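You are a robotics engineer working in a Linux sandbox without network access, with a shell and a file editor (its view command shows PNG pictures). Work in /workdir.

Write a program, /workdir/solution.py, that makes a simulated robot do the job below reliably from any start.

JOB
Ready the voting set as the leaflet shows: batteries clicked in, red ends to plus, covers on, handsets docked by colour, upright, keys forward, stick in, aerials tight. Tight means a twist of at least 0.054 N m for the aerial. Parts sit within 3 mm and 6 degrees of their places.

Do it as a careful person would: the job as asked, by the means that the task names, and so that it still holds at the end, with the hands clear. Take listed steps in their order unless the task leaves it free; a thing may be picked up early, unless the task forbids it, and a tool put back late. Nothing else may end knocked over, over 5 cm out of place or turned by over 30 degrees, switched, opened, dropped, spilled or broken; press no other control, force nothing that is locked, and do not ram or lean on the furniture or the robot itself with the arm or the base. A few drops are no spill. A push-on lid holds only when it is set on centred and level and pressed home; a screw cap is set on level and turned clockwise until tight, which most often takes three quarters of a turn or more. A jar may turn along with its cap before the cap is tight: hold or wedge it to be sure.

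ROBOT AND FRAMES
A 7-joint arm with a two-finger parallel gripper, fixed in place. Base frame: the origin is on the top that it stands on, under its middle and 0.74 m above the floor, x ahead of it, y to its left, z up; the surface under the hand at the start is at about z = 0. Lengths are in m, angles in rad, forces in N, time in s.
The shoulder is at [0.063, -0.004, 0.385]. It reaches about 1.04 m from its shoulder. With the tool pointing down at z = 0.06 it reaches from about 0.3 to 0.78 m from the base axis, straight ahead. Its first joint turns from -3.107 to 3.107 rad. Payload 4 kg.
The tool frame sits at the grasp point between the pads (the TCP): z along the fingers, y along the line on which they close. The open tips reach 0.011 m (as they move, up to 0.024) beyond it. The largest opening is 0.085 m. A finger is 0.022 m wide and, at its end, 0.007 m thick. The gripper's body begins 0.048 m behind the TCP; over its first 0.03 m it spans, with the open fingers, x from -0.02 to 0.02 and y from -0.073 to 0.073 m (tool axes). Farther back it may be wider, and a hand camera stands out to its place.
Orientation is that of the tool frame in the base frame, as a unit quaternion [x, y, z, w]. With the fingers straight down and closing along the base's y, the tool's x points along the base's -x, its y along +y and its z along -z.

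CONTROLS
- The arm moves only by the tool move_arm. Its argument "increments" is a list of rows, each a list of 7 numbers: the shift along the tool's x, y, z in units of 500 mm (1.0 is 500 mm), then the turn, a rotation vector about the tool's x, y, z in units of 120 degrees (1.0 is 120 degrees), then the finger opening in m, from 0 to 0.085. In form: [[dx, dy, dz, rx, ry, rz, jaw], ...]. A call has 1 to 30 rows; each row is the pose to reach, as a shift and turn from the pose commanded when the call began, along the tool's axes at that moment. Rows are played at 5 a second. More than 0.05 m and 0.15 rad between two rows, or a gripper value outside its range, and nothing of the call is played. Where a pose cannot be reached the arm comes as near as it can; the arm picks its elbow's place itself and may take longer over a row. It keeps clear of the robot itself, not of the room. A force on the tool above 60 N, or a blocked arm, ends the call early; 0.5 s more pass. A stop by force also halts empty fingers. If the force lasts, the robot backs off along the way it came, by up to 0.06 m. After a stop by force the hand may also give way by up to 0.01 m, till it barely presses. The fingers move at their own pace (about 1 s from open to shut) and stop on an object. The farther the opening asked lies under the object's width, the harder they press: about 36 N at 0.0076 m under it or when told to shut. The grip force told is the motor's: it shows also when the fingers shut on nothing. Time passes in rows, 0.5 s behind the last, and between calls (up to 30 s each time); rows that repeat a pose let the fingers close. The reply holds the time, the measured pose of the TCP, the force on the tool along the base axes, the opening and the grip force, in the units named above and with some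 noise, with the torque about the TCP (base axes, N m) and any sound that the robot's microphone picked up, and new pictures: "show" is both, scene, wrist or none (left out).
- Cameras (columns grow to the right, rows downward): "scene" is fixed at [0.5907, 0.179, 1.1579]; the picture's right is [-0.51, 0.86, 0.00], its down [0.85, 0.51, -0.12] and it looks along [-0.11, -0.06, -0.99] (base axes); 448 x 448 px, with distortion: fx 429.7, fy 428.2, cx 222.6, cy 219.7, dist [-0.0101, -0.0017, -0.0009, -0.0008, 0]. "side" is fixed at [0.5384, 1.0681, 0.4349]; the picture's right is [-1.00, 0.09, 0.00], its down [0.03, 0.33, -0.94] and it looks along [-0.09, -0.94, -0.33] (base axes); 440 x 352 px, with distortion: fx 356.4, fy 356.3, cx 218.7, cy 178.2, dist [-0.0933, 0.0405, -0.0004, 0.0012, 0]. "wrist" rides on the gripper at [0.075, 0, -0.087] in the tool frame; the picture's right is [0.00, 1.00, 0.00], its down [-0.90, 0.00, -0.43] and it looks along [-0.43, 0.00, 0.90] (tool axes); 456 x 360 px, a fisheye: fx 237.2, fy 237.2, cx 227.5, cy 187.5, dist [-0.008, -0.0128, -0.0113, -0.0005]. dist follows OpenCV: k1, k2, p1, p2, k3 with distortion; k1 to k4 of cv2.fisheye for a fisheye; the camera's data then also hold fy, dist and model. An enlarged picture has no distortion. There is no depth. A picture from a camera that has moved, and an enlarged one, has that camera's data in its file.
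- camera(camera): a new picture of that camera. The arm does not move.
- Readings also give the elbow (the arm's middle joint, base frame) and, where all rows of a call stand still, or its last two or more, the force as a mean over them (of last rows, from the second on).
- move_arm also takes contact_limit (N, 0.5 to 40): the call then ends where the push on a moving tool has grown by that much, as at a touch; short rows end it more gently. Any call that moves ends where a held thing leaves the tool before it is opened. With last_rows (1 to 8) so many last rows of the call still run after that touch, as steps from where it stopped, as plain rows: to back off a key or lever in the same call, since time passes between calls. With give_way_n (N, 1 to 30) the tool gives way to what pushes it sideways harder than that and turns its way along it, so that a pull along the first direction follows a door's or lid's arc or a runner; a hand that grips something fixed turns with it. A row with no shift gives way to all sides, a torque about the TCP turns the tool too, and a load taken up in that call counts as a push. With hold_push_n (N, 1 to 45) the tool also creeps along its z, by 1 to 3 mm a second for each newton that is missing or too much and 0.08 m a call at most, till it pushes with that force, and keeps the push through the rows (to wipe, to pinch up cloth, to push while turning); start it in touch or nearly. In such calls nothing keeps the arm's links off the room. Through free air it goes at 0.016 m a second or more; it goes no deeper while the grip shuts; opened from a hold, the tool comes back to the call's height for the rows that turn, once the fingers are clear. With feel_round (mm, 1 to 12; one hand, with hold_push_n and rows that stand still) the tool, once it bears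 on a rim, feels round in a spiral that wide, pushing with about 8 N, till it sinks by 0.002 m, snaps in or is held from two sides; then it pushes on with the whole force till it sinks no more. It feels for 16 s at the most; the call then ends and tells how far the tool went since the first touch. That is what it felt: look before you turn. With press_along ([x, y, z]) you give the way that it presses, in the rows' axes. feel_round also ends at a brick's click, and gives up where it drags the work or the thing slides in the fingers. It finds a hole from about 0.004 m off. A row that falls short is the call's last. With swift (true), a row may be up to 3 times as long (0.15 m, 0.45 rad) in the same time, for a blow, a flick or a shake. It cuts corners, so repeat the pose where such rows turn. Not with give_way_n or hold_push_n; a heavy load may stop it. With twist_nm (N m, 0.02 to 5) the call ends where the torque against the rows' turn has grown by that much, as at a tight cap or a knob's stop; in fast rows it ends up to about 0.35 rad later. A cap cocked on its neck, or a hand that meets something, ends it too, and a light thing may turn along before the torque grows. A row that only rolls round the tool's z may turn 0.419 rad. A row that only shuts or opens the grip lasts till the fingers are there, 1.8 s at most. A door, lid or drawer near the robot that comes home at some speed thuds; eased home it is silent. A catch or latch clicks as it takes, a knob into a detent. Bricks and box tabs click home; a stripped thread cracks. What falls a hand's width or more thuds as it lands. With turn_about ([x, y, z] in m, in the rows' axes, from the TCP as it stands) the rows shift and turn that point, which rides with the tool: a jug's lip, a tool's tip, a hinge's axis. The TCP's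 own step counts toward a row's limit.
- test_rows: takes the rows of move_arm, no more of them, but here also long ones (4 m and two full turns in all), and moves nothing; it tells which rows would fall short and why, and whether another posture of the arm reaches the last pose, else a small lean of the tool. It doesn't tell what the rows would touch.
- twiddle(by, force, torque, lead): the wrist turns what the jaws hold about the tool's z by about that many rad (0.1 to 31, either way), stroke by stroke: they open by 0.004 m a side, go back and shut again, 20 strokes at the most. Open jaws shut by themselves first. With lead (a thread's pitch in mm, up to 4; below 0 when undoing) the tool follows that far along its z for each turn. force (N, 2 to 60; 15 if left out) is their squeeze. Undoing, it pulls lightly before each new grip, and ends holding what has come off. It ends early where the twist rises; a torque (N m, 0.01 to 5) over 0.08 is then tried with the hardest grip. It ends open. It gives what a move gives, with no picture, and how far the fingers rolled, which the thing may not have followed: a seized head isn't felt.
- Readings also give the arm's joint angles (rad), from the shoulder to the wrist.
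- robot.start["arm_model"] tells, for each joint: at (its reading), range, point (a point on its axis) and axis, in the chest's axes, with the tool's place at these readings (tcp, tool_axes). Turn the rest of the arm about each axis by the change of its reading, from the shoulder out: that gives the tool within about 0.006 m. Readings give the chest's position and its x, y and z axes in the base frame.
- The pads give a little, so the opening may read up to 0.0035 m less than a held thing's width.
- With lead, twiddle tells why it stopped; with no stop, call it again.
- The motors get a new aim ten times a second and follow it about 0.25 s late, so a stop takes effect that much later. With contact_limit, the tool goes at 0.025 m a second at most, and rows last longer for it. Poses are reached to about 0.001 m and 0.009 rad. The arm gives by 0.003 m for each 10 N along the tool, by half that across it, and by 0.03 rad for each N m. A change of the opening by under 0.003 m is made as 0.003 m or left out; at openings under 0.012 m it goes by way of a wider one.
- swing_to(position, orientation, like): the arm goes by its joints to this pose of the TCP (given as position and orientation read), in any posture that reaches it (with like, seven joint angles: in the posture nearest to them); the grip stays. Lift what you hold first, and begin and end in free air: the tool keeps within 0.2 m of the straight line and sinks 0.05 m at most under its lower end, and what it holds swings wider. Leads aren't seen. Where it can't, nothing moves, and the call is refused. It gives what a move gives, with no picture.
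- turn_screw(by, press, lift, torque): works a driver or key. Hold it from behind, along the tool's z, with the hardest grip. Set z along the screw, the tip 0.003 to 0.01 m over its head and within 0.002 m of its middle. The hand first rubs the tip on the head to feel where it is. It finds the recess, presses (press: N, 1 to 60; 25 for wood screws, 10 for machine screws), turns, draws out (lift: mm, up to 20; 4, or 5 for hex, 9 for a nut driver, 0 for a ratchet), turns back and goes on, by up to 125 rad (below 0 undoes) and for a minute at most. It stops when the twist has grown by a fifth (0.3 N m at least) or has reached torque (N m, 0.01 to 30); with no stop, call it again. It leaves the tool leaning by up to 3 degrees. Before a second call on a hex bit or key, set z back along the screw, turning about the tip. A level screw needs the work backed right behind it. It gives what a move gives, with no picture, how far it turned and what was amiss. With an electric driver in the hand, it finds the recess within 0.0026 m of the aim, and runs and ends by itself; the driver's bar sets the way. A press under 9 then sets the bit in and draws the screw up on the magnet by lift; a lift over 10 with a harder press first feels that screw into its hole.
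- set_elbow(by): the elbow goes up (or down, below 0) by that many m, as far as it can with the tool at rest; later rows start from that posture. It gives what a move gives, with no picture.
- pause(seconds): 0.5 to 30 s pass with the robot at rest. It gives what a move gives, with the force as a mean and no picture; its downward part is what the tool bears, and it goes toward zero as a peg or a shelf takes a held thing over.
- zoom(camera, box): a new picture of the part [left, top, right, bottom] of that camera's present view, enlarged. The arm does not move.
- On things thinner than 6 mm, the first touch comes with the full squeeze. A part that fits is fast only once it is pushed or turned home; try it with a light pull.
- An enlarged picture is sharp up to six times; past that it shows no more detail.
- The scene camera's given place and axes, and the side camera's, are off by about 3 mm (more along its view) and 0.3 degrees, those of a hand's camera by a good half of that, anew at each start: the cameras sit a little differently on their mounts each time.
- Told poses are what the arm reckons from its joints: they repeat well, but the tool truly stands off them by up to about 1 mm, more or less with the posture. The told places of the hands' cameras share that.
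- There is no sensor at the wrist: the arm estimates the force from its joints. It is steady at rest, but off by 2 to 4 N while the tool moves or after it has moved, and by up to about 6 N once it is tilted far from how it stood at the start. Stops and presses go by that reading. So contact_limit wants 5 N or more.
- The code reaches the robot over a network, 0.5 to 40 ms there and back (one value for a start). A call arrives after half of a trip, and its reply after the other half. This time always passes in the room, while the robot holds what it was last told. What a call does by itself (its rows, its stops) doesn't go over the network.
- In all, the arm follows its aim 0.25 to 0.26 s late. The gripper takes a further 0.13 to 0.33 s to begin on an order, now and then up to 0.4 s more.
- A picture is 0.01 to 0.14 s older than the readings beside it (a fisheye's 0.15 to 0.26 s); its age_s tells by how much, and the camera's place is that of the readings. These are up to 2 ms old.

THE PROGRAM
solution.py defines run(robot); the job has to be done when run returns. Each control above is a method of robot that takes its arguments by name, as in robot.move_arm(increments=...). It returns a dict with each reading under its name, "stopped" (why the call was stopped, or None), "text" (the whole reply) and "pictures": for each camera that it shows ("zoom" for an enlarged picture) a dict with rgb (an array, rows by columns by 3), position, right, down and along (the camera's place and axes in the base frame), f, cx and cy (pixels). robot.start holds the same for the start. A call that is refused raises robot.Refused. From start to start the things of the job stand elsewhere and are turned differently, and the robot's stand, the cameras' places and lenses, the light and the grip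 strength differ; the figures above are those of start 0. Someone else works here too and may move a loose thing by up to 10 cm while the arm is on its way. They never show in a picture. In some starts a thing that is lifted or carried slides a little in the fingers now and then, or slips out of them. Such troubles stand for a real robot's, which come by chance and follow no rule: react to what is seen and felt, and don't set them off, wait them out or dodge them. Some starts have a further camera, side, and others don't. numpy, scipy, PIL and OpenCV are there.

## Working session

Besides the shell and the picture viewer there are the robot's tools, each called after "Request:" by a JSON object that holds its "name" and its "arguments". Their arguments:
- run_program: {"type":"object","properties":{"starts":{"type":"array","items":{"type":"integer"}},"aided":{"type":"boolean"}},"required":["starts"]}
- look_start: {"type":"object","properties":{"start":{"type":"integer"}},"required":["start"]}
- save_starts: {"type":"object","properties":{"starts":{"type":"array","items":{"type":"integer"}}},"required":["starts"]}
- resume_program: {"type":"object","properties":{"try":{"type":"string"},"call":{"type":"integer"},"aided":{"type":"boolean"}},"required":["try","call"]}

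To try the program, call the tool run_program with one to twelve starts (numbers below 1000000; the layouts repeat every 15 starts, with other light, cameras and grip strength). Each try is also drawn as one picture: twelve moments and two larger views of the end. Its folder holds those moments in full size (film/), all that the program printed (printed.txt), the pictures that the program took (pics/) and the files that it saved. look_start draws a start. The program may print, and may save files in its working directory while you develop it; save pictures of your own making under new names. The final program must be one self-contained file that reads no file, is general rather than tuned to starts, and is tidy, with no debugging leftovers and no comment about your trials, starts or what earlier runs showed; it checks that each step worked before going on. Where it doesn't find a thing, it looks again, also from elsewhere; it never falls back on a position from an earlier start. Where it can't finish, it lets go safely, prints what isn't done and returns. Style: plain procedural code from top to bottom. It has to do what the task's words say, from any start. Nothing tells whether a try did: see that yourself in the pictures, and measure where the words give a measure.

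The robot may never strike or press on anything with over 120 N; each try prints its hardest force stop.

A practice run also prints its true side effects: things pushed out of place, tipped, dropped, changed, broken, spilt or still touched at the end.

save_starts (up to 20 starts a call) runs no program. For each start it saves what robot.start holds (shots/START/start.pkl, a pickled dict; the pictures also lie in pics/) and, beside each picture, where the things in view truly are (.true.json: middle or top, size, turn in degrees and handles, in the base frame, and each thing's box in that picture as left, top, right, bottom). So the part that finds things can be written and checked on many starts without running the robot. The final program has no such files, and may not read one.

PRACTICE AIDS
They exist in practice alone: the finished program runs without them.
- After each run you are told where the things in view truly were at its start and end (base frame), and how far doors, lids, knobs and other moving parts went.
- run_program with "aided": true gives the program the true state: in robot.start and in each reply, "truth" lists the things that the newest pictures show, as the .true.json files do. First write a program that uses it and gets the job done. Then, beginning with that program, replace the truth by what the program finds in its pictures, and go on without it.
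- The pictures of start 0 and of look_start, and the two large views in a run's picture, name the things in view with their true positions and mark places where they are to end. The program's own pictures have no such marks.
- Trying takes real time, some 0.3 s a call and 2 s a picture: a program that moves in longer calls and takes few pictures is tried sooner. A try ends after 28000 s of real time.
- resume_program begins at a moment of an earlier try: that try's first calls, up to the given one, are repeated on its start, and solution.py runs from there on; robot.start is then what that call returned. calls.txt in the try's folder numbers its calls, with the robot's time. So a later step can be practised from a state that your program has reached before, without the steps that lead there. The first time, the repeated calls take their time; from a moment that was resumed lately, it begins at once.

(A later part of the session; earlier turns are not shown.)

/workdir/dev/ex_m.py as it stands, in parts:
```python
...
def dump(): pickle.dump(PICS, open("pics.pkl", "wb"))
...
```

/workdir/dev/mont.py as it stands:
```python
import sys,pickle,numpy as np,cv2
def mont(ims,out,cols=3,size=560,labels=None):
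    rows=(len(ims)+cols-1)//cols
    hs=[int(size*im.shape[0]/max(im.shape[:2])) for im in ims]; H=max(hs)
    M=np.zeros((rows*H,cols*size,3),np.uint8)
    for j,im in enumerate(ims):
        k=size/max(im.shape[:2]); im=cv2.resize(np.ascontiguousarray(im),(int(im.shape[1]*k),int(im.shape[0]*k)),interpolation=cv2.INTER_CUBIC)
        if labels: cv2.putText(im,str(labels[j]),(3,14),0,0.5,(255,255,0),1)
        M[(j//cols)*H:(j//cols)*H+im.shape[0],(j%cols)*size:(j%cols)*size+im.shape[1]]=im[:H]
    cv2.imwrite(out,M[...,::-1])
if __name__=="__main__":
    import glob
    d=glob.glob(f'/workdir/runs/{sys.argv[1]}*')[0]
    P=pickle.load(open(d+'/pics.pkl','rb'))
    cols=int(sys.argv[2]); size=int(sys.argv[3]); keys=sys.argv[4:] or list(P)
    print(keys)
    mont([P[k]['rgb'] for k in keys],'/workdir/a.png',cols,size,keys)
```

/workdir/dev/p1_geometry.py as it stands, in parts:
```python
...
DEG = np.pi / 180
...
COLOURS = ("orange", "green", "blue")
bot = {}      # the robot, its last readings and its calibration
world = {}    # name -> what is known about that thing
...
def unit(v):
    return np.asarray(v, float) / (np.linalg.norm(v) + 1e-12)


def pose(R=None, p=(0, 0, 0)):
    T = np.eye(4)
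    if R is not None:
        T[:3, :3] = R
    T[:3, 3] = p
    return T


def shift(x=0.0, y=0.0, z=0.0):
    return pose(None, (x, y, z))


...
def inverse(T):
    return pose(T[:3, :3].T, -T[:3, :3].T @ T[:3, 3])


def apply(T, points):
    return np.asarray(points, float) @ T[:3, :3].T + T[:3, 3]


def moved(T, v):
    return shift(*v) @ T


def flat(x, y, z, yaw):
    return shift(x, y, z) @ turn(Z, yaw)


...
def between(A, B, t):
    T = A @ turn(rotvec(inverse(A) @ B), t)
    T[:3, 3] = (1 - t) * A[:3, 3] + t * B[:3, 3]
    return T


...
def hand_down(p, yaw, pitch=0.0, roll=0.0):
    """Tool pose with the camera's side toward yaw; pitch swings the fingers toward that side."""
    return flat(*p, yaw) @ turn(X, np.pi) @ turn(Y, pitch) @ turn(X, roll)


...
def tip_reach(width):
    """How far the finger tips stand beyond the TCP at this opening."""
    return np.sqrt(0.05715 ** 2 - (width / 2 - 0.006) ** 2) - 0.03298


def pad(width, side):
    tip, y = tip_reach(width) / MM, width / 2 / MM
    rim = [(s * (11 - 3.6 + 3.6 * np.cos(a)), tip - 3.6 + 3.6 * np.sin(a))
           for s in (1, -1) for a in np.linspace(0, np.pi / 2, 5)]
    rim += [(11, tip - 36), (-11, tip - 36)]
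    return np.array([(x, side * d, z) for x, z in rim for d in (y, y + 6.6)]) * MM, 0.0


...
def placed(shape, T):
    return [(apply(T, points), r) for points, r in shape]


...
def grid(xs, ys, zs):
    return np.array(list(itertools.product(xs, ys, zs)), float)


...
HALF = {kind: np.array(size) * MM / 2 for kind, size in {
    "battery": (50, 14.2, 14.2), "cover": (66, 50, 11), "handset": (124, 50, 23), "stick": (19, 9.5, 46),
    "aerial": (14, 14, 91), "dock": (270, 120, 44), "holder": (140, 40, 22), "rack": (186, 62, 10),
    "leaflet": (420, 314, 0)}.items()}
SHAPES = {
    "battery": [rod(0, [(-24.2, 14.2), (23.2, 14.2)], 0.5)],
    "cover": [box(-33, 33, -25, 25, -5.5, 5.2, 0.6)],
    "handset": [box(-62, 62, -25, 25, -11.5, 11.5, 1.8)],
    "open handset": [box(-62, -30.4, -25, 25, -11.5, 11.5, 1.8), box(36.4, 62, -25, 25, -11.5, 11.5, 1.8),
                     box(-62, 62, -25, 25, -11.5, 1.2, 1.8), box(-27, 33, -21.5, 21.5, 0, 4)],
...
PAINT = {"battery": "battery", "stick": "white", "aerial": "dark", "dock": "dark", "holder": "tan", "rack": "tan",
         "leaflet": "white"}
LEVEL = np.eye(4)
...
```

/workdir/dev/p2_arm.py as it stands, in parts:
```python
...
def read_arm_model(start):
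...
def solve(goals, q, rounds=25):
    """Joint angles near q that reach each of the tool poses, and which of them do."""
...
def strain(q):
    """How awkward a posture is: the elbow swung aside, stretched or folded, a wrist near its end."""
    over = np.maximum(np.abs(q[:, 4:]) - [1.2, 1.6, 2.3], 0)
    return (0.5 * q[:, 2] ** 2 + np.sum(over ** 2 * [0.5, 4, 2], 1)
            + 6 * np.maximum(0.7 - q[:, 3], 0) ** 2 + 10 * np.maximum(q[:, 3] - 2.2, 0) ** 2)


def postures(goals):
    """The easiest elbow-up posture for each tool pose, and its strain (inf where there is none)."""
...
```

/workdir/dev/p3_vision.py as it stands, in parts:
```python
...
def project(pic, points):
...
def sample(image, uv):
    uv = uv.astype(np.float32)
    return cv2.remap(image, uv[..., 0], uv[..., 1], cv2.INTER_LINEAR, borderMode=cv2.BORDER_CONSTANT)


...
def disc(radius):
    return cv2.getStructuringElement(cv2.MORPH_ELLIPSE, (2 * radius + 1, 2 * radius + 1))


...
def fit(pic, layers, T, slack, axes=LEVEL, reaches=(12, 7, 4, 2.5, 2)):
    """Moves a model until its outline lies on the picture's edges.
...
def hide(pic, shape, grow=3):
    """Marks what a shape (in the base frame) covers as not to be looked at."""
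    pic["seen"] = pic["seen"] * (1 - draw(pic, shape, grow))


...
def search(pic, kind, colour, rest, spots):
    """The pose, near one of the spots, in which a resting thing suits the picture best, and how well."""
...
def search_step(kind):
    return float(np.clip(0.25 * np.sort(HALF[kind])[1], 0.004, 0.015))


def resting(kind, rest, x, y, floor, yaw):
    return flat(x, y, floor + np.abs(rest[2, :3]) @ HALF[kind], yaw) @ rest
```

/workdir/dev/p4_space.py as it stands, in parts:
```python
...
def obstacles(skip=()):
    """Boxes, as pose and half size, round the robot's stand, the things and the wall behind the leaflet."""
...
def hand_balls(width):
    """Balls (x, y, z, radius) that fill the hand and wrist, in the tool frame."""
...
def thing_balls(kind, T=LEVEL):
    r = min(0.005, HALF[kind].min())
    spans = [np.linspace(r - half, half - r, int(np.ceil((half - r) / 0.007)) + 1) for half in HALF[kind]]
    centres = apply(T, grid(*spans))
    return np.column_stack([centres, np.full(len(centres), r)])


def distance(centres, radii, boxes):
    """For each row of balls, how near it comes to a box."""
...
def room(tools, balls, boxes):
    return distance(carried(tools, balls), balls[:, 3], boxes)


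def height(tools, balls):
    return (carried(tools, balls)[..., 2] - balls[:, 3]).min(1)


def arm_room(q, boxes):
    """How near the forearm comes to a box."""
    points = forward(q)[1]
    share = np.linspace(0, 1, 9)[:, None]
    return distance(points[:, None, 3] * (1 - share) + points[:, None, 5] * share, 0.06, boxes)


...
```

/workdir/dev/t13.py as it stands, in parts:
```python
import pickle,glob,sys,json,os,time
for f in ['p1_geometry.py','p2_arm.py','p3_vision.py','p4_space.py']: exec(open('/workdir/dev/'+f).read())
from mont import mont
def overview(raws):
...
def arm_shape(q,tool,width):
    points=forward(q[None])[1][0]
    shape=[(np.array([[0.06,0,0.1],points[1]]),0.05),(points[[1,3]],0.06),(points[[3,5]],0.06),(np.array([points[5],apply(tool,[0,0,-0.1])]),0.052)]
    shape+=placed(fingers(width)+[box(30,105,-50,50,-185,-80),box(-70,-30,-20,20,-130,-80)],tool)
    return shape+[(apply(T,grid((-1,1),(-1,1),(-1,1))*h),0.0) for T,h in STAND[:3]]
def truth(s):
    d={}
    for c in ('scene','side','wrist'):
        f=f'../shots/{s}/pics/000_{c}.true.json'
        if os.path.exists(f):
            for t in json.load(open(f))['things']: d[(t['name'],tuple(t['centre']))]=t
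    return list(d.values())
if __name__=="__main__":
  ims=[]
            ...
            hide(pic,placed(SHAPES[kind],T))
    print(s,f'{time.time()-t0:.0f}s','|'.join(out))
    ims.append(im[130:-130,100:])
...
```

View /workdir/a.png

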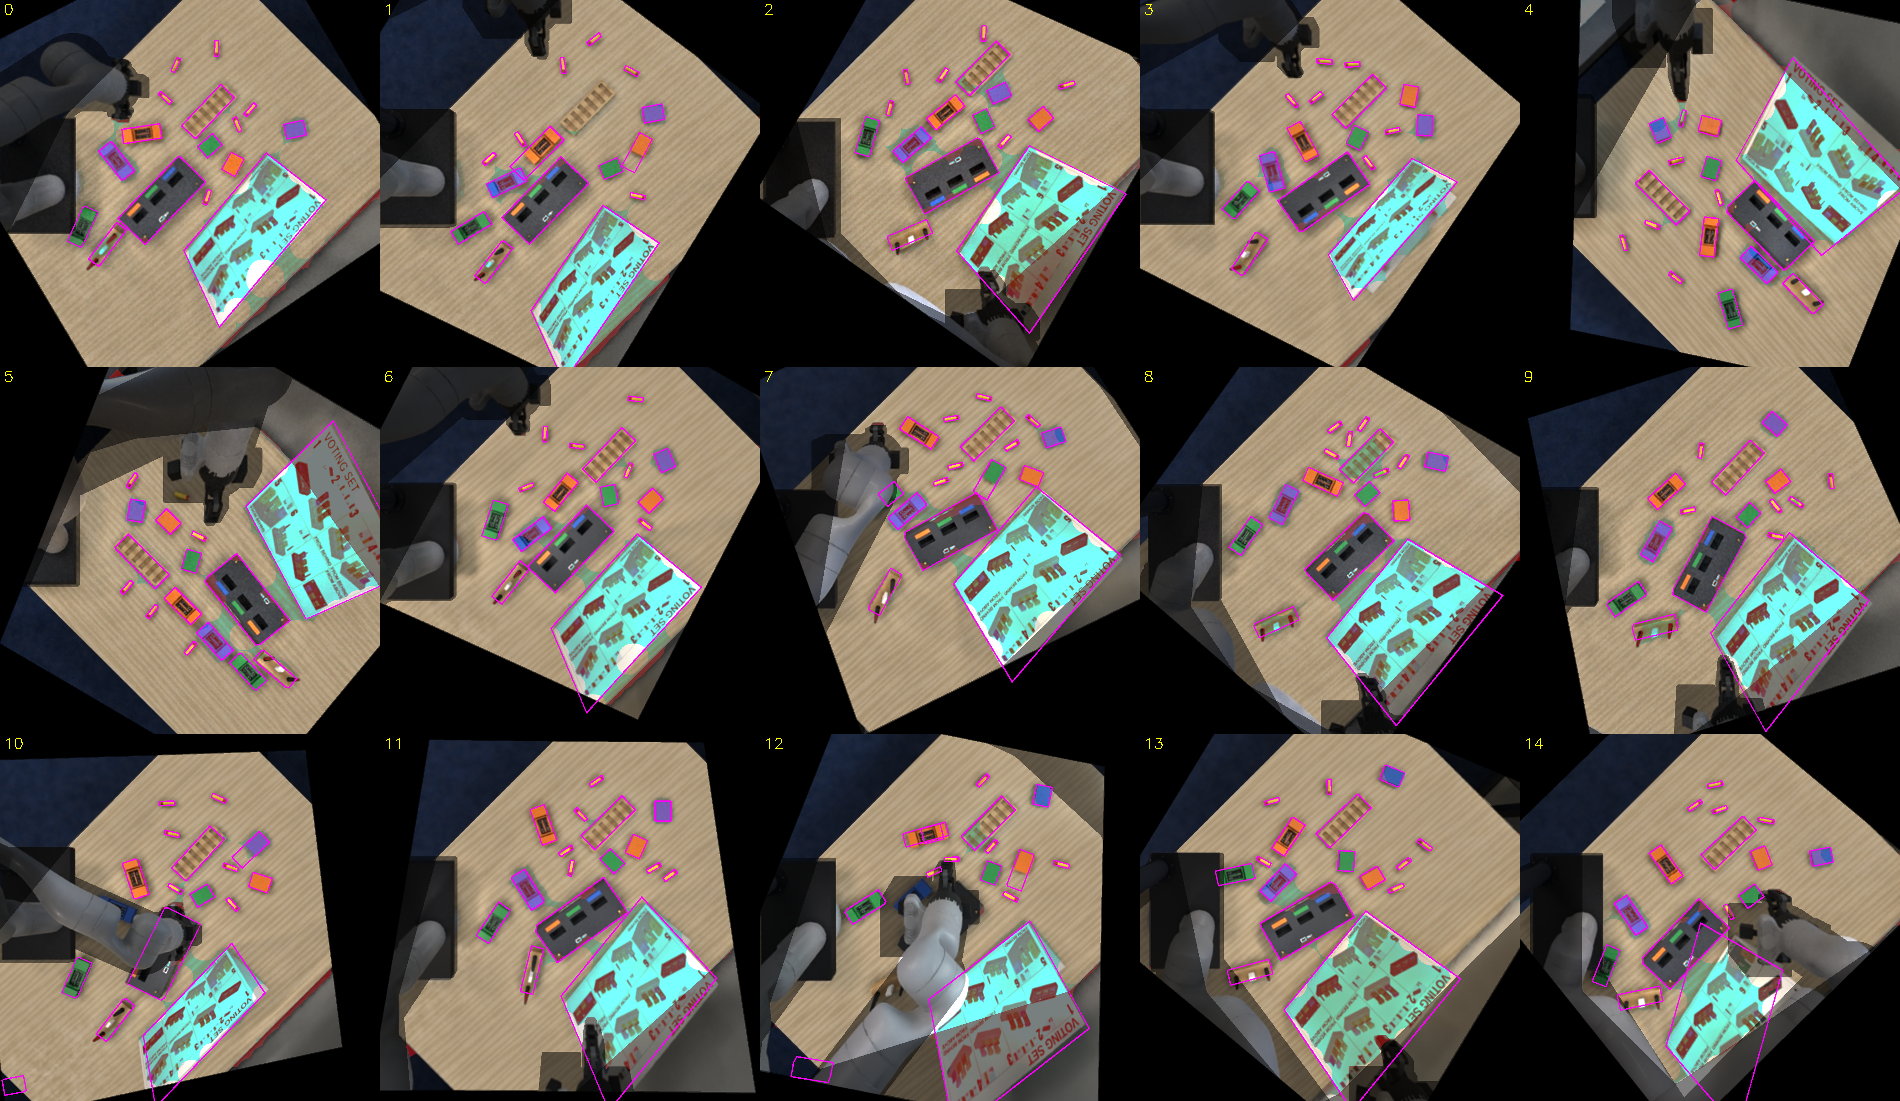

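```bash
cd /workdir/dev; cat > p5_plans.py <<'E'


# ---------------------------------------------------------------- keeping track

def add(name, kind, colour=None):
    world[name] = dict(kind=kind, colour=colour or PAINT[kind], pose=None, last=None, on=None, home=False, fell=False)


def put(name, T, on=None):
    """Records where a thing is and what carries it; what it carries itself goes along."""
    world[name].update(pose=T, last=T, on=on, seat=inverse(world[on]["pose"]) @ T if on else None)
    for other, thing in world.items():
        if thing["on"] == name:
            put(other, T @ thing["seat"], name)


def family(name):
    return [name] + [member for other in world if name and world[other]["on"] == name for member in family(other)]


def names(kind):
    return [name for name, thing in world.items() if thing["kind"] == kind]


def extent(name):
    """The heights of a thing's lowest and highest point."""
    T = world[name]["pose"]
    half = np.abs(T[2, :3]) @ HALF[world[name]["kind"]]
    return T[2, 3] - half, T[2, 3] + half


def stands(name):
    return abs(world[name]["pose"][2, np.argmax(HALF[world[name]["kind"]])]) > 0.9


# ---------------------------------------------------------------- choosing grasps and places

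GRIP_DEPTH = {"handset": 0.025, "cover": 0.02, "stick": 0.022, "aerial": 0.028, "battery": 0.02}


def grasps(name):
    """Ways to take a thing as it rests, each with the tool's pose, the width gripped and a cost."""
    T, kind = world[name]["pose"], world[name]["kind"]
    half, up = HALF[kind], np.argmax(np.abs(T[2, :3]))
    bottom, top = extent(name)
    sides = [(np.arctan2(T[1, k], T[0, k]), 2 * half[k], half[3 - up - k]) for k in range(3) if k != up]
    if kind in ("aerial", "battery") and stands(name):
        sides = [(a * DEG, 0.011 if kind == "aerial" else 0.014, 0) for a in range(0, 180, 15)]
    found = []
    for (across, width, length), side in itertools.product(sides, (90 * DEG, -90 * DEG)):
        if width > 0.07:
            continue
        spare = length - 0.016
        offsets = (0, spare, -spare) if spare > 0.005 else (0,)
        for offset, pitch in itertools.product(offsets, np.array((0, 15, -15, 30, -30, 45, -45, 57, -57)) * DEG):
            anchor = apply(flat(*T[:2, 3], top - GRIP_DEPTH[kind] + 0.008, across + side), (offset, 0, 0))
            tool = hand_down(anchor, across + side, pitch) @ shift(z=0.008 - tip_reach(width))
            lowest = apply(tool, pad(width, 1)[0])[:, 2].min()
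            tool[2, 3] += max(0, bottom + (0.0043 if top - bottom > 0.012 else 0.003) - lowest)
            cost = abs(pitch) + 0.3 * bool(offset) + 0.6 * (kind == "battery" and width > 0.02)
            found.append(dict(tool=tool, width=width, pitch=pitch, offset=offset, cost=cost))
    return found


def passable(paths, balls, boxes):
    """For rows of tool poses to be passed in a straight line: the posture at the first, and a cost."""
    paths = np.array(paths)
    steps = np.concatenate([paths[:, :-1] * (1 - t) + paths[:, 1:] * t for t in np.linspace(0, 1, 4)], 1)
    free = room(steps, balls, boxes).reshape(len(paths), -1).min(1)
    large = balls[balls[:, 3] > 0.01]
    free = np.minimum(free, height(steps, large).reshape(len(paths), -1).min(1) - 0.003)
    first, cost = np.zeros((len(paths), 7)), np.where(free > 0.0015, 100 * np.maximum(0.008 - free, 0), np.inf)
    i = np.flatnonzero(cost < np.inf)
    if len(i):
        first[i], effort = postures(paths[i, 0])
        q = first[i]
        for k in range(paths.shape[1]):
            q, reached = solve(paths[i, k], q)
            effort = np.where(reached & (arm_room(q, boxes) > 0.005), np.maximum(effort, strain(q)), np.inf)
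        cost[i] += effort
    return first, cost


def open_grasps(name, options, boxes):
    """Those of the grasps that the arm can get to and lift the thing from, with all that this takes."""
    thing, found = world[name], []
    for width in {option["width"] for option in options}:
        for play_room, extra in ((0.008, 0.0), (0.004, 0.5)):
            batch = [option for option in options if option["width"] == width]
            opening = min(width + 2 * play_room, 0.085)
            paths = [[option["tool"] @ shift(z=-0.055), option["tool"]] for option in batch]
            first, cost = passable(paths, hand_balls(opening), boxes + [(thing["pose"], np.minimum(
                HALF[thing["kind"]], (0.0045, 0.0045, 1) if thing["kind"] == "aerial" else 1) - 0.005)])
            found += [dict(option, opening=opening, hover=path[0], q=q, cost=option["cost"] + c + extra,
                           held=inverse(option["tool"]) @ thing["pose"])
                      for option, path, q, c in zip(batch, paths, first, cost) if c < np.inf]
    kept = []
    overhead = obstacles(family(name) + [other for other in world if other != "leaflet"])
    for option in sorted(found, key=lambda option: option["cost"]):
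        if any(option["tool"] is other["tool"] for other in kept):
            continue
        back = -unit(option["tool"][:3, 2] * [1, 1, 0]) * (abs(option["pitch"]) > 0)
        for way in ([0.06 * Z], [0.012 * Z, 0.012 * Z + 0.07 * back, 0.06 * Z + 0.09 * back]):
            tools = [moved(option["tool"], v) for v in way]
            dense = [between(a, b, t) for a, b in zip([option["tool"]] + tools, tools) for t in (0.34, 0.67, 1)]
            load = thing_balls(thing["kind"], option["held"])
            if (room(dense, hand_balls(option["width"]), boxes).min() > 0.001
                    and room(dense[2:], load, boxes if len(way) > 1 else overhead).min() > 0.002
                    and solve(tools[-1:], option["q"][None])[1][0]):
                kept.append(dict(option, way=way))
                break
    return kept


def best_pair(options, goals, boxes, rise):
    """The cheapest of the grasps together with one of the goals (pose, cost) that it can bring the thing to."""
    best = None
    for width in {option["width"] for option in options}:
        pairs = [(option, goal, extra) for option in options if option["width"] == width for goal, extra in goals]
        tools = [goal @ inverse(option["held"]) for option, goal, _ in pairs]
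        pairs = [(*pair, tool) for pair, tool in zip(pairs, tools) if tool[2, 2] < -0.45]
        if not pairs:
            continue
        first, cost = passable([[moved(pair[3], rise * Z), pair[3]] for pair in pairs], hand_balls(width + 0.008), boxes)
        for (option, goal, extra, tool), q, c in zip(pairs, first, cost):
            c += option["cost"] + extra + 0.08 * np.abs(q - option["q"]).max()
            if c < (best["total"] if best else np.inf):
                best = dict(option, goal=goal, goal_q=q, total=c)
    return best


def free_spots(name):
    """Places on the table with room round them for a thing, the handiest first."""
    radius = np.sort(HALF[world[name]["kind"]])[2]
    spots = bot["table"]
    reach = np.linalg.norm(spots[:, :2] - bot["points"][1, :2], axis=1)
    spots, reach = spots[(reach > 0.32) & (reach < 0.66)], reach[(reach > 0.32) & (reach < 0.66)]
    free = distance(spots[:, None] + np.outer((0.005, 0.07), Z), radius, obstacles(family(name)))
    near = np.linalg.norm(spots - world[name]["pose"][:3, 3], axis=1)
    cost = 40 * np.maximum(0.06 - free, 0) + 8 * np.maximum(np.abs(reach - 0.48) - 0.08, 0) + near
    chosen = []
    for spot in spots[np.argsort(cost)[:200]][free[np.argsort(cost)[:200]] > 0.015]:
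        if all(np.linalg.norm(spot - other) > 0.06 for other in chosen):
            chosen.append(spot)
    return chosen[:8]


def plan_aside(name, options, rests):
    """A grasp and a free place at which to set the thing down in one of the given attitudes."""
    kind, boxes = world[name]["kind"], obstacles(family(name))
    for spot in free_spots(name) if options else ():
        goals = [(resting(kind, rest, *spot, yaw * DEG), 0) for rest in rests for yaw in range(0, 360, 30)]
        tilts = [[(rest @ inverse(option["held"]))[2, 2] for rest in rests] for option in options]
        usable = [option for option, tilt in zip(options, tilts) if min(tilt) < -0.45]
        plan = best_pair(usable[:10], goals, boxes, 0.06)
        if plan:
            return plan
    return None


def attitude(name):
    """How a thing rests, apart from its place and heading."""
    R = world[name]["pose"][:3, :3]
    up = np.argmax(np.abs(R[2]))
    down = np.eye(3)[up] * np.sign(R[2, up])
    ahead = np.eye(3)[(up + 1) % 3]
    return pose(np.array([ahead, np.cross(down, ahead), down]))
E
cat > mk_layouts.py <<'E'
exec(open('t13.py').read().split('if __name__')[0])
L={}
for lay in range(15):
    cands=[s for s in [int(os.path.basename(p)) for p in glob.glob('../shots/*')] if s%15==lay]
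    s=lay
    st=pickle.load(open(f'../shots/{s}/start.pkl','rb')); read_arm_model(st); pic=overview([st['pictures']['scene']])
    tool=pose(Rotation.from_quat(st["orientation"]).as_matrix(), st["position"])
    hide(pic,arm_shape(np.array(st['joint angles']),tool,0.085))
    TR=truth(s); W={}
    G=grid(np.arange(-0.2,1.05,0.02),np.arange(-0.75,0.75,0.02),(0,))
    tab=cv2.erode(np.maximum(pic['table'],0),disc(50)); W['table']=G[sample(tab,project(pic,G)[None])[0]>0.5]
    tp=lambda t,z=None: flat(*t['centre'][:2],t['centre'][2] if z is None else z,t['yaw']*DEG)
    nb=na=0
    for t in TR:
        n=t['name']
        if n=='battery': nb+=1; W[f'battery {nb}']=tp(t,0.0071)
        elif n=='aerial': na+=1; W[f'aerial {na}']=tp(t,0.0495)
        elif 'stick' in n: W['stick']=tp(t); W['holder']=tp(t,0.011)
        elif 'dock' in n: W['dock']=tp(t,0.022)
        elif 'cover' in n: W[n.split()[0]+' cover']=tp(t,0.0055)
        elif 'handset' in n: W[n.split()[0]+' handset']=tp(t,0.0115)
    for kind,colour in [('leaflet','print'),('rack','tan')]:
        if kind=='rack':
            for n,T in W.items():
                if n!='table': hide(pic,placed(SHAPES[[k for k in SHAPES if k in n][0]],T))
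        step=search_step(kind); spots=grid(np.arange(-0.2,1.05,step),np.arange(-0.75,0.75,step),(0,))
        T,sc=search(pic,kind,colour,LEVEL,spots)
        T,sh=fit(pic,[(SHAPES[kind],PAINT[kind])],T,[0.02,0.02,0,0,0,0.1],reaches=(4,2.5,2) if kind!='leaflet' else (16,10,6,3))
        W[kind]=T
    print(lay,len(W)-1,nb,na,[k for k in ('dock','stick','green handset','blue handset') if k not in W], 'dock in leaflet',np.round((inverse(W['leaflet'])@W['dock'])[:2,3],3), 'base',np.round(inverse(W['leaflet'])[:2,3],2))
    L[lay]=W
pickle.dump(L,open('layouts.pkl','wb'))
E
python3 mk_layouts.py
```

```text
0 19 6 2 [] dock in leaflet [ 0.12  -0.168] base [ 0.33 -0.49]
1 19 6 2 [] dock in leaflet [-0.115 -0.16 ] base [ 0.06 -0.52]
2 19 6 2 [] dock in leaflet [ 0.001 -0.154] base [ 0.31 -0.53]
3 19 6 2 [] dock in leaflet [ 0.061 -0.144] base [ 0.34 -0.51]
4 19 6 2 [] dock in leaflet [ 0.023 -0.062] base [-0.53 -0.47]
5 19 6 2 [] dock in leaflet [ 0.068 -0.146] base [-0.39 -0.65]
6 19 6 2 [] dock in leaflet [-0.036 -0.13 ] base [ 0.3  -0.48]
7 19 6 2 [] dock in leaflet [ 0.079 -0.127] base [ 0.44 -0.44]
8 19 6 2 [] dock in leaflet [-0.047 -0.123] base [ 0.28 -0.54]
9 19 6 2 [] dock in leaflet [ 0.026 -0.154] base [ 0.29 -0.54]
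10 19 6 2 [] dock in leaflet [-0.025 -0.147] base [ 0.15 -0.5 ]
11 19 6 2 [] dock in leaflet [-0.043 -0.12 ] base [ 0.29 -0.51]
12 19 6 2 [] dock in leaflet [ 0.02  -0.184] base [ 0.37 -0.46]
13 19 6 2 [] dock in leaflet [-0.065 -0.129] base [ 0.18 -0.44]
14 19 6 2 [] dock in leaflet [-0.138 -0.042] base [-0.11 -0.43]
```

```bash
cd /workdir/dev; cat > dry.py <<'E'
import pickle,glob,sys,json,os,time
for f in ['p1_geometry.py','p2_arm.py','p3_vision.py','p4_space.py','p5_plans.py']: exec(open('/workdir/dev/'+f).read())
L=pickle.load(open('layouts.pkl','rb'))
def load(lay):
    world.clear(); read_arm_model(pickle.load(open(f'../shots/{lay}/start.pkl','rb'))); bot['table']=L[lay]['table']
    for n,T in L[lay].items():
        if n=='table': continue
        k=[k for k in HALF if k in n][0]; add(n,k,n.split()[0] if n.split()[0] in COLOURS else None); put(n,T)
    for n in ('stick','aerial 1','aerial 2'): put(n,world[n]['pose'],'holder')
def rr(T): return np.hypot(T[0,3]-0.06,T[1,3])
def desc(n):
    o=open_grasps(n,grasps(n),obstacles(family(n)))
    d=[g for g in o if g['pitch']==0 and g['offset']==0 and (g['width']<0.02 if 'batt' in n else 0.045<g['width']<0.055 if 'cov' in n else g['width']>0.01)]
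    return o,d
if __name__=="__main__":
  for lay in map(int,sys.argv[1:]):
    load(lay); out=[]; t0=time.time()
    for n in world:
        if n in ('dock','rack','holder','leaflet'): continue
        o,d=desc(n)
        if 'handset' in n or not d:
            p=plan_aside(n,o,[attitude(n)])
            out.append(f"{n} r{rr(world[n]['pose']):.2f} n{len(o)} d{len(d)} "+(f"p{p['pitch']/DEG:.0f} w{p['width']*1000:.0f} c{p['total']:.1f} way{len(p['way'])}" if p else 'NONE'))
    print(lay,f'{time.time()-t0:.0f}s',' | '.join(x for x in out if not ('handset' in x and ' d0' not in x)))
E
(python3 dry.py 0 1 2 3 4 5 6 7 > o1.txt &) ; python3 dry.py 8 9 10 11 12 13 14 > o2.txt; sleep 15; cat o1.txt o2.txt
```

```text
0 7s blue handset r0.19 n8 d0 p30 w50 c1.0 way1 | green handset r0.15 n6 d0 p-30 w50 c0.9 way3 | blue cover r0.78 n21 d0 p15 w50 c0.4 way1 | green cover r0.49 n48 d0 p0 w66 c0.1 way1 | battery 5 r0.47 n21 d0 p0 w50 c0.7 way1 | aerial 1 r0.23 n98 d0 p-15 w11 c0.4 way1 | aerial 2 r0.27 n116 d0 p-15 w11 c0.3 way1 | stick r0.25 n6 d0 p-15 w10 c0.7 way1
1 7s blue handset r0.21 n9 d0 p-15 w50 c0.6 way1 | green handset r0.17 n6 d0 p45 w50 c1.3 way1 | battery 6 r0.17 n15 d0 p-30 w14 c0.6 way1 | stick r0.31 n8 d0 p0 w10 c0.2 way1
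2 7s green handset r0.23 n19 d0 p-15 w50 c0.6 way1 | battery 2 r0.88 n13 d0 p45 w14 c0.9 way1 | battery 3 r0.74 n28 d0 p15 w14 c0.3 way1 | orange cover r0.76 n33 d0 p15 w50 c0.4 way1 | stick r0.34 n8 d0 p0 w10 c0.0 way1
3 7s blue handset r0.23 n19 d0 p30 w50 c0.9 way1 | green handset r0.13 n4 d0 p45 w50 c1.3 way1 | battery 1 r0.55 n8 d0 p0 w50 c0.7 way1 | blue cover r0.75 n23 d0 p15 w66 c0.4 way1 | orange cover r0.73 n35 d0 p15 w66 c0.4 way1 | aerial 1 r0.26 n111 d0 p-15 w11 c0.3 way1 | stick r0.27 n8 d0 p-15 w10 c0.4 way1
4 6s blue handset r0.64 n0 d0 NONE | battery 1 r0.26 n33 d0 p-15 w14 c0.3 way1 | battery 4 r0.23 n31 d0 p-15 w14 c0.4 way1 | aerial 1 r0.76 n72 d0 p15 w11 c0.3 way1 | aerial 2 r0.85 n37 d0 p30 w11 c0.6 way1 | stick r0.80 n2 d0 p15 w10 c1.2 way1
5 7s green handset r0.73 n10 d0 p0 w50 c0.4 way1 | battery 4 r0.25 n41 d0 p-30 w14 c0.7 way1 | aerial 1 r0.75 n73 d0 p15 w11 c0.3 way1 | aerial 2 r0.85 n36 d0 p30 w11 c0.6 way1 | stick r0.80 n2 d0 p15 w10 c0.8 way1
6 8s green handset r0.20 n19 d0 p-30 w50 c0.6 way1 | battery 1 r0.81 n20 d0 p-30 w14 c0.9 way1 | blue cover r0.79 n14 d0 p15 w66 c0.6 way1 | aerial 1 r0.26 n106 d0 p-15 w11 c0.3 way1 | aerial 2 r0.24 n99 d0 p-15 w11 c0.3 way1 | stick r0.25 n4 d0 p-15 w10 c0.9 way1
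7 7s green handset r0.26 n20 d0 p-15 w50 c0.4 way1 | battery 1 r0.73 n30 d0 p-15 w14 c0.4 way1 | blue cover r0.84 n12 d0 p30 w50 c0.8 way1 | battery 5 r0.81 n3 d0 p30 w50 c1.5 way1 | orange cover r0.73 n20 d0 p15 w50 c0.4 way1 | aerial 1 r0.25 n98 d0 p-15 w11 c0.3 way1 | aerial 2 r0.25 n100 d0 p-15 w11 c0.3 way1 | stick r0.24 n2 d0 p-45 w19 c1.1 way1
8 7s green handset r0.15 n10 d0 p-30 w50 c0.8 way1 | blue cover r0.82 n13 d0 p-30 w50 c0.7 way1 | stick r0.33 n8 d0 p0 w10 c0.0 way1
9 7s blue handset r0.24 n19 d0 p-15 w50 c0.6 way1 | green handset r0.21 n18 d0 p-30 w50 c1.0 way1 | battery 2 r0.85 n5 d0 p30 w50 c1.2 way1 | blue cover r0.76 n15 d0 p15 w66 c0.3 way1 | stick r0.34 n10 d0 p0 w10 c0.0 way1
10 8s blue handset r0.17 n12 d0 p-30 w50 c1.0 way1 | green handset r0.20 n19 d0 p-30 w50 c0.6 way1 | orange handset r0.26 n35 d0 p-30 w50 c0.7 way1 | stick r0.38 n6 d0 p0 w10 c0.0 way1
11 7s green handset r0.17 n9 d0 p-30 w50 c0.9 way1 | blue cover r0.81 n9 d0 p-30 w66 c0.8 way1 | battery 5 r0.76 n18 d0 p15 w14 c0.4 way1 | stick r0.33 n6 d0 p0 w10 c0.1 way1
12 7s green handset r0.14 n13 d0 p-30 w50 c0.8 way1 | blue cover r0.82 n26 d0 p45 w66 c1.1 way1 | battery 3 r0.80 n19 d0 p30 w14 c0.7 way1 | stick r0.30 n6 d0 p0 w10 c0.2 way1
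13 8s green handset r0.18 n0 d0 NONE | battery 1 r0.77 n26 d0 p30 w14 c0.7 way1 | blue cover r0.78 n36 d0 p15 w66 c0.6 way1 | aerial 1 r0.27 n97 d0 p-15 w11 c0.4 way1 | aerial 2 r0.22 n97 d0 p-15 w11 c0.6 way1 | stick r0.24 n6 d0 p-15 w10 c0.8 way1
14 6s blue handset r0.15 n5 d0 p30 w50 c1.2 way1 | green handset r0.17 n12 d0 p-30 w50 c0.9 way3 | battery 2 r0.63 n0 d0 NONE | blue cover r0.80 n0 d0 NONE | battery 4 r0.47 n14 d0 p0 w50 c1.3 way1 | green cover r0.55 n22 d0 p-15 w66 c0.4 way1 | orange cover r0.61 n40 d0 p0 w50 c0.4 way1 | stick r0.32 n10 d0 p0 w10 c0.2 way1
```

```bash
cd /workdir/dev; cat > top.py <<'E'
from mont import mont
def top(extra=()):
    im=np.full((900,900,3),235,np.uint8)
    uv=lambda P:np.round(np.c_[(P[:,0]+0.1)*900,(0.55-P[:,1])*900*1.0]).astype(np.int32)
    for p in uv(bot['table']): cv2.circle(im,tuple(int(v) for v in p),1,(200,170,120),-1)
    for r in (0.28,0.71): cv2.circle(im,tuple(int(v) for v in uv(np.array([[0.06,0,0]]))[0]),int(r*900),(180,180,255),1)
    cols={'orange':(255,128,0),'green':(0,160,0),'blue':(0,0,255),'battery':(200,170,0),'tan':(150,100,50),'dark':(0,0,0),'white':(255,0,255)}
    for T,h in STAND: cv2.polylines(im,[cv2.convexHull(uv(apply(T,grid((-1,1),(-1,1),(-1,1))*h)))],True,(120,120,120),1)
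    for n,t in world.items():
        if t['pose'] is None: continue
        for P,r in placed(SHAPES[t['kind']],t['pose']): cv2.polylines(im,[cv2.convexHull(uv(P))],True,cols[t['colour']],2)
        if t['kind']=='battery': cv2.putText(im,n[-1],tuple(int(v) for v in uv(t['pose'][None,:3,3])[0]+8),0,0.6,(0,0,0),1)
    for P in extra: cv2.polylines(im,[cv2.convexHull(uv(P))],True,(255,0,0),1)
    return im
E
cat > t14.py <<'E'
exec(open('dry.py').read().split('if __name__')[0]); exec(open('top.py').read())
ims=[]
for lay in map(int,sys.argv[1:]):
    load(lay); ims.append(top())
mont(ims,'../a.png',2,750,sys.argv[1:])
E
rm -f ../a.png; python3 t14.py 4 13 5 14
```

```text
(no output)
```

View /workdir/a.png

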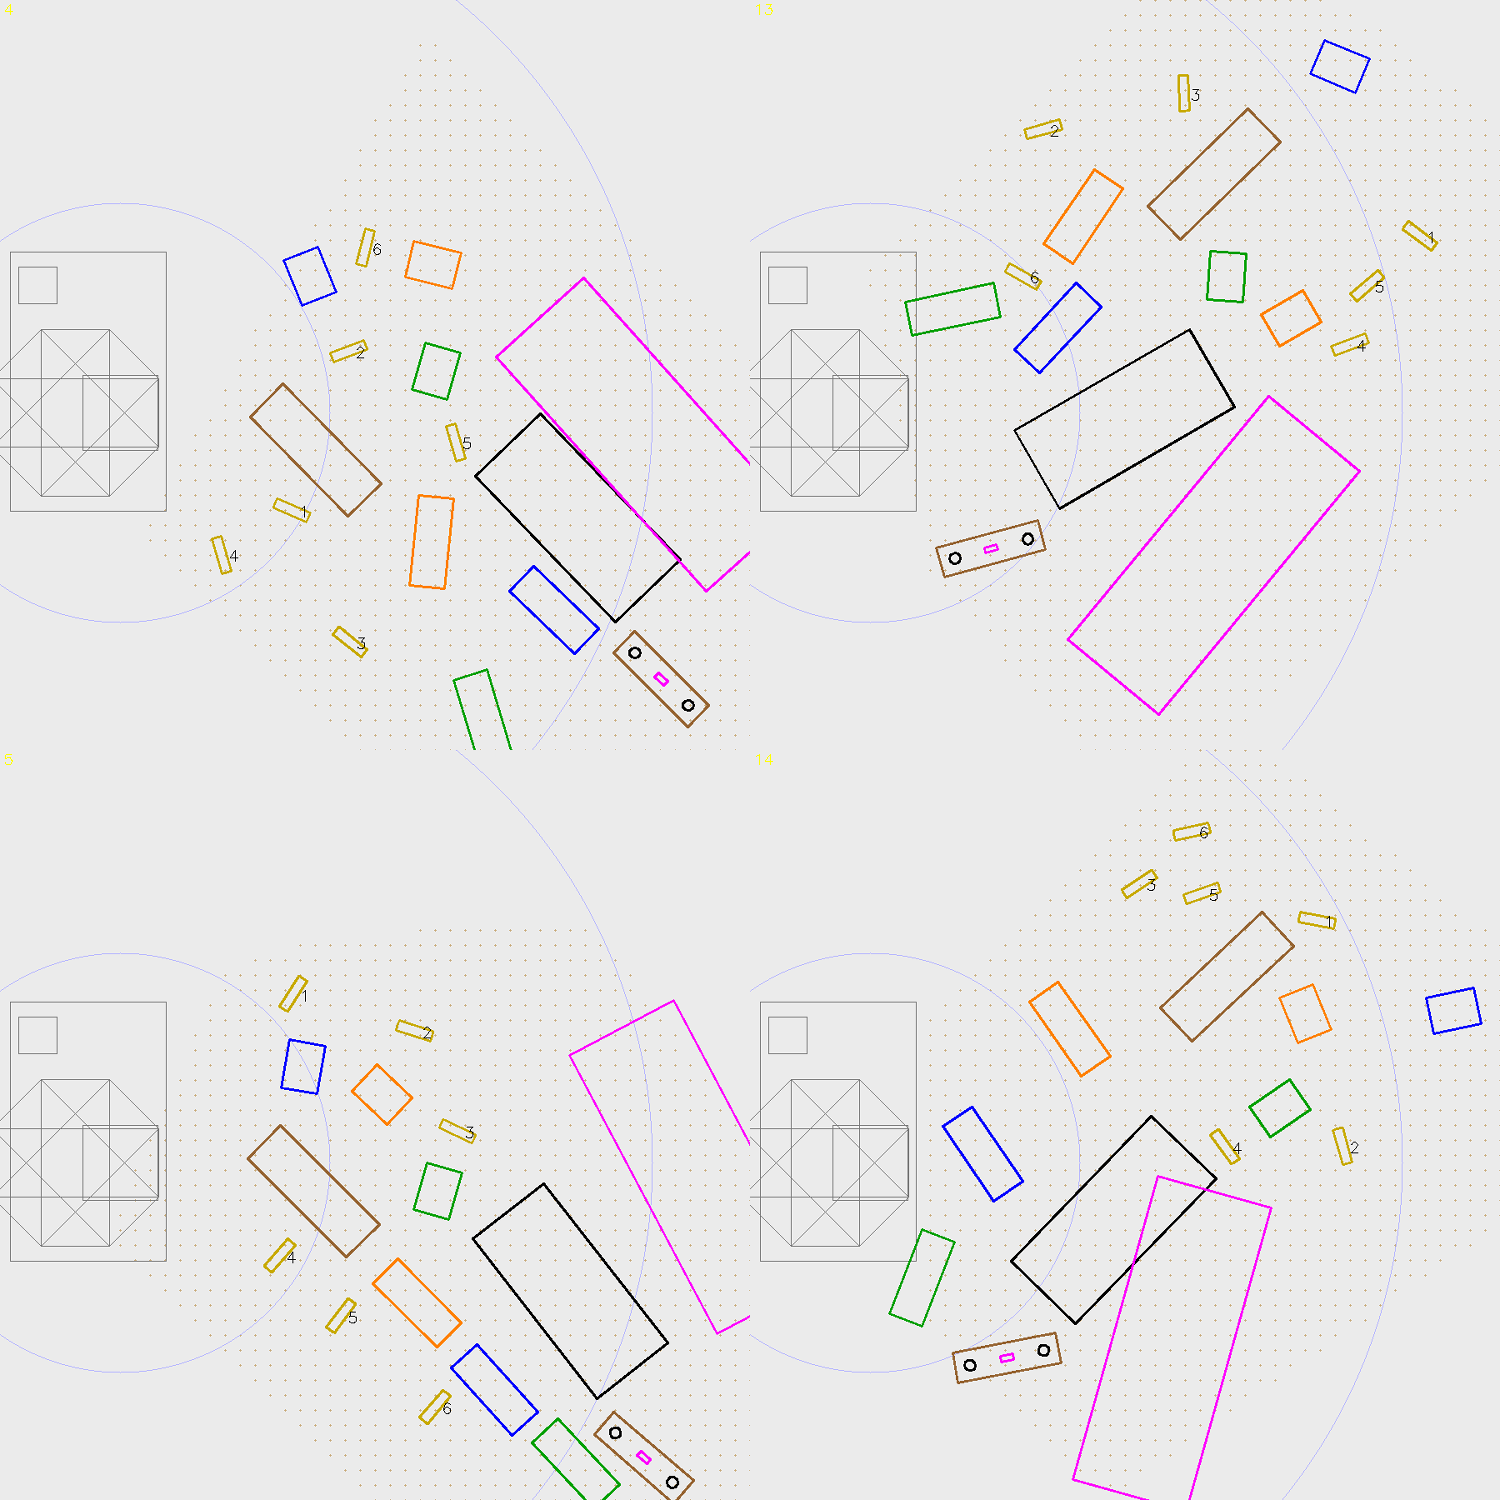

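```bash
cd /workdir/dev; rm -f ../a.png; cat vt.py | head -20; python3 t9.py; ls ../a.png
```

```text
import pickle,glob,sys
for f in ['p1_geometry.py','p3_vision.py']: exec(open('/workdir/dev/'+f).read())
from rect import load,save
from mont import mont
def overlay(pic,layers,T,k=1,hidden=None):
    im=np.clip(pic['image'],0,255).astype(np.uint8); im=cv2.resize(im,None,fx=k,fy=k,interpolation=cv2.INTER_CUBIC)
    if hidden is not None:
        c,_=cv2.findContours(cv2.resize(hidden,None,fx=k,fy=k,interpolation=0),cv2.RETR_LIST,cv2.CHAIN_APPROX_NONE); cv2.drawContours(im,c,-1,(0,255,255),1)
    for shape,kind in layers:
        s,n,b=outline(pic,shape,T)
        for u in project(pic,apply(T,s))+n*b[:,None]: cv2.circle(im,tuple(np.round(((u+.5)*k-.5)*8).astype(int)),6,(255,0,255),-1,cv2.LINE_AA,3)
    return im
def show(T): return np.round(np.r_[T[:3,3]*1000,rotvec(T)/DEG],2)
def finger_cal(raw,w):
    pic=prepared(raw,np.ones(3),np.eye(4)); pic['pose']=CAMERA_MOUNT; c=CAMERA_MOUNT[:3,3]
    hid=draw(pic,finger_backs(w),4); L=[(placed([pad(w,1),pad(w,-1)],shift(*-c)),'dark')]
    T,sh=fit(pic,L,shift(*c),[0.003]*3+[0.005]*3,hid,reaches=(20,12,7,4,2.5,2))
    return inverse(CAMERA_MOUNT)@inverse(T@shift(*-c))@CAMERA_MOUNT
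def gain_of(run,cam='wrist'):
    im=cv2.imread(glob.glob(f'/workdir/runs/{run}*')[0]+f'/pics/000_{cam}.png')[...,::-1].reshape(-1,3).astype(float)Traceback (most recent call last):
  File "/workdir/dev/t9.py", line 8, in <module>
    H,sh=fit(pic,[(HANDSET,'orange')],H,[0.004,0.004,0.0005,0,0,0.05],reaches=(20,12,7,4,2.5,2))
                   ^^^^^^^
NameError: name 'HANDSET' is not defined
ls: cannot access '../a.png': No such file or directory
```

View /workdir/a.png

```text
The path /workdir/a.png does not exist. Please provide a valid path.
```

```bash
cd /workdir/dev; sed -i "s/for f in \['p1_geometry.py','p3_vision.py'\]/for f in ['old_p1.py','old_p3.py']/" vt.py; python3 t9.py; ls ../a.png
```

```text
../a.png
```

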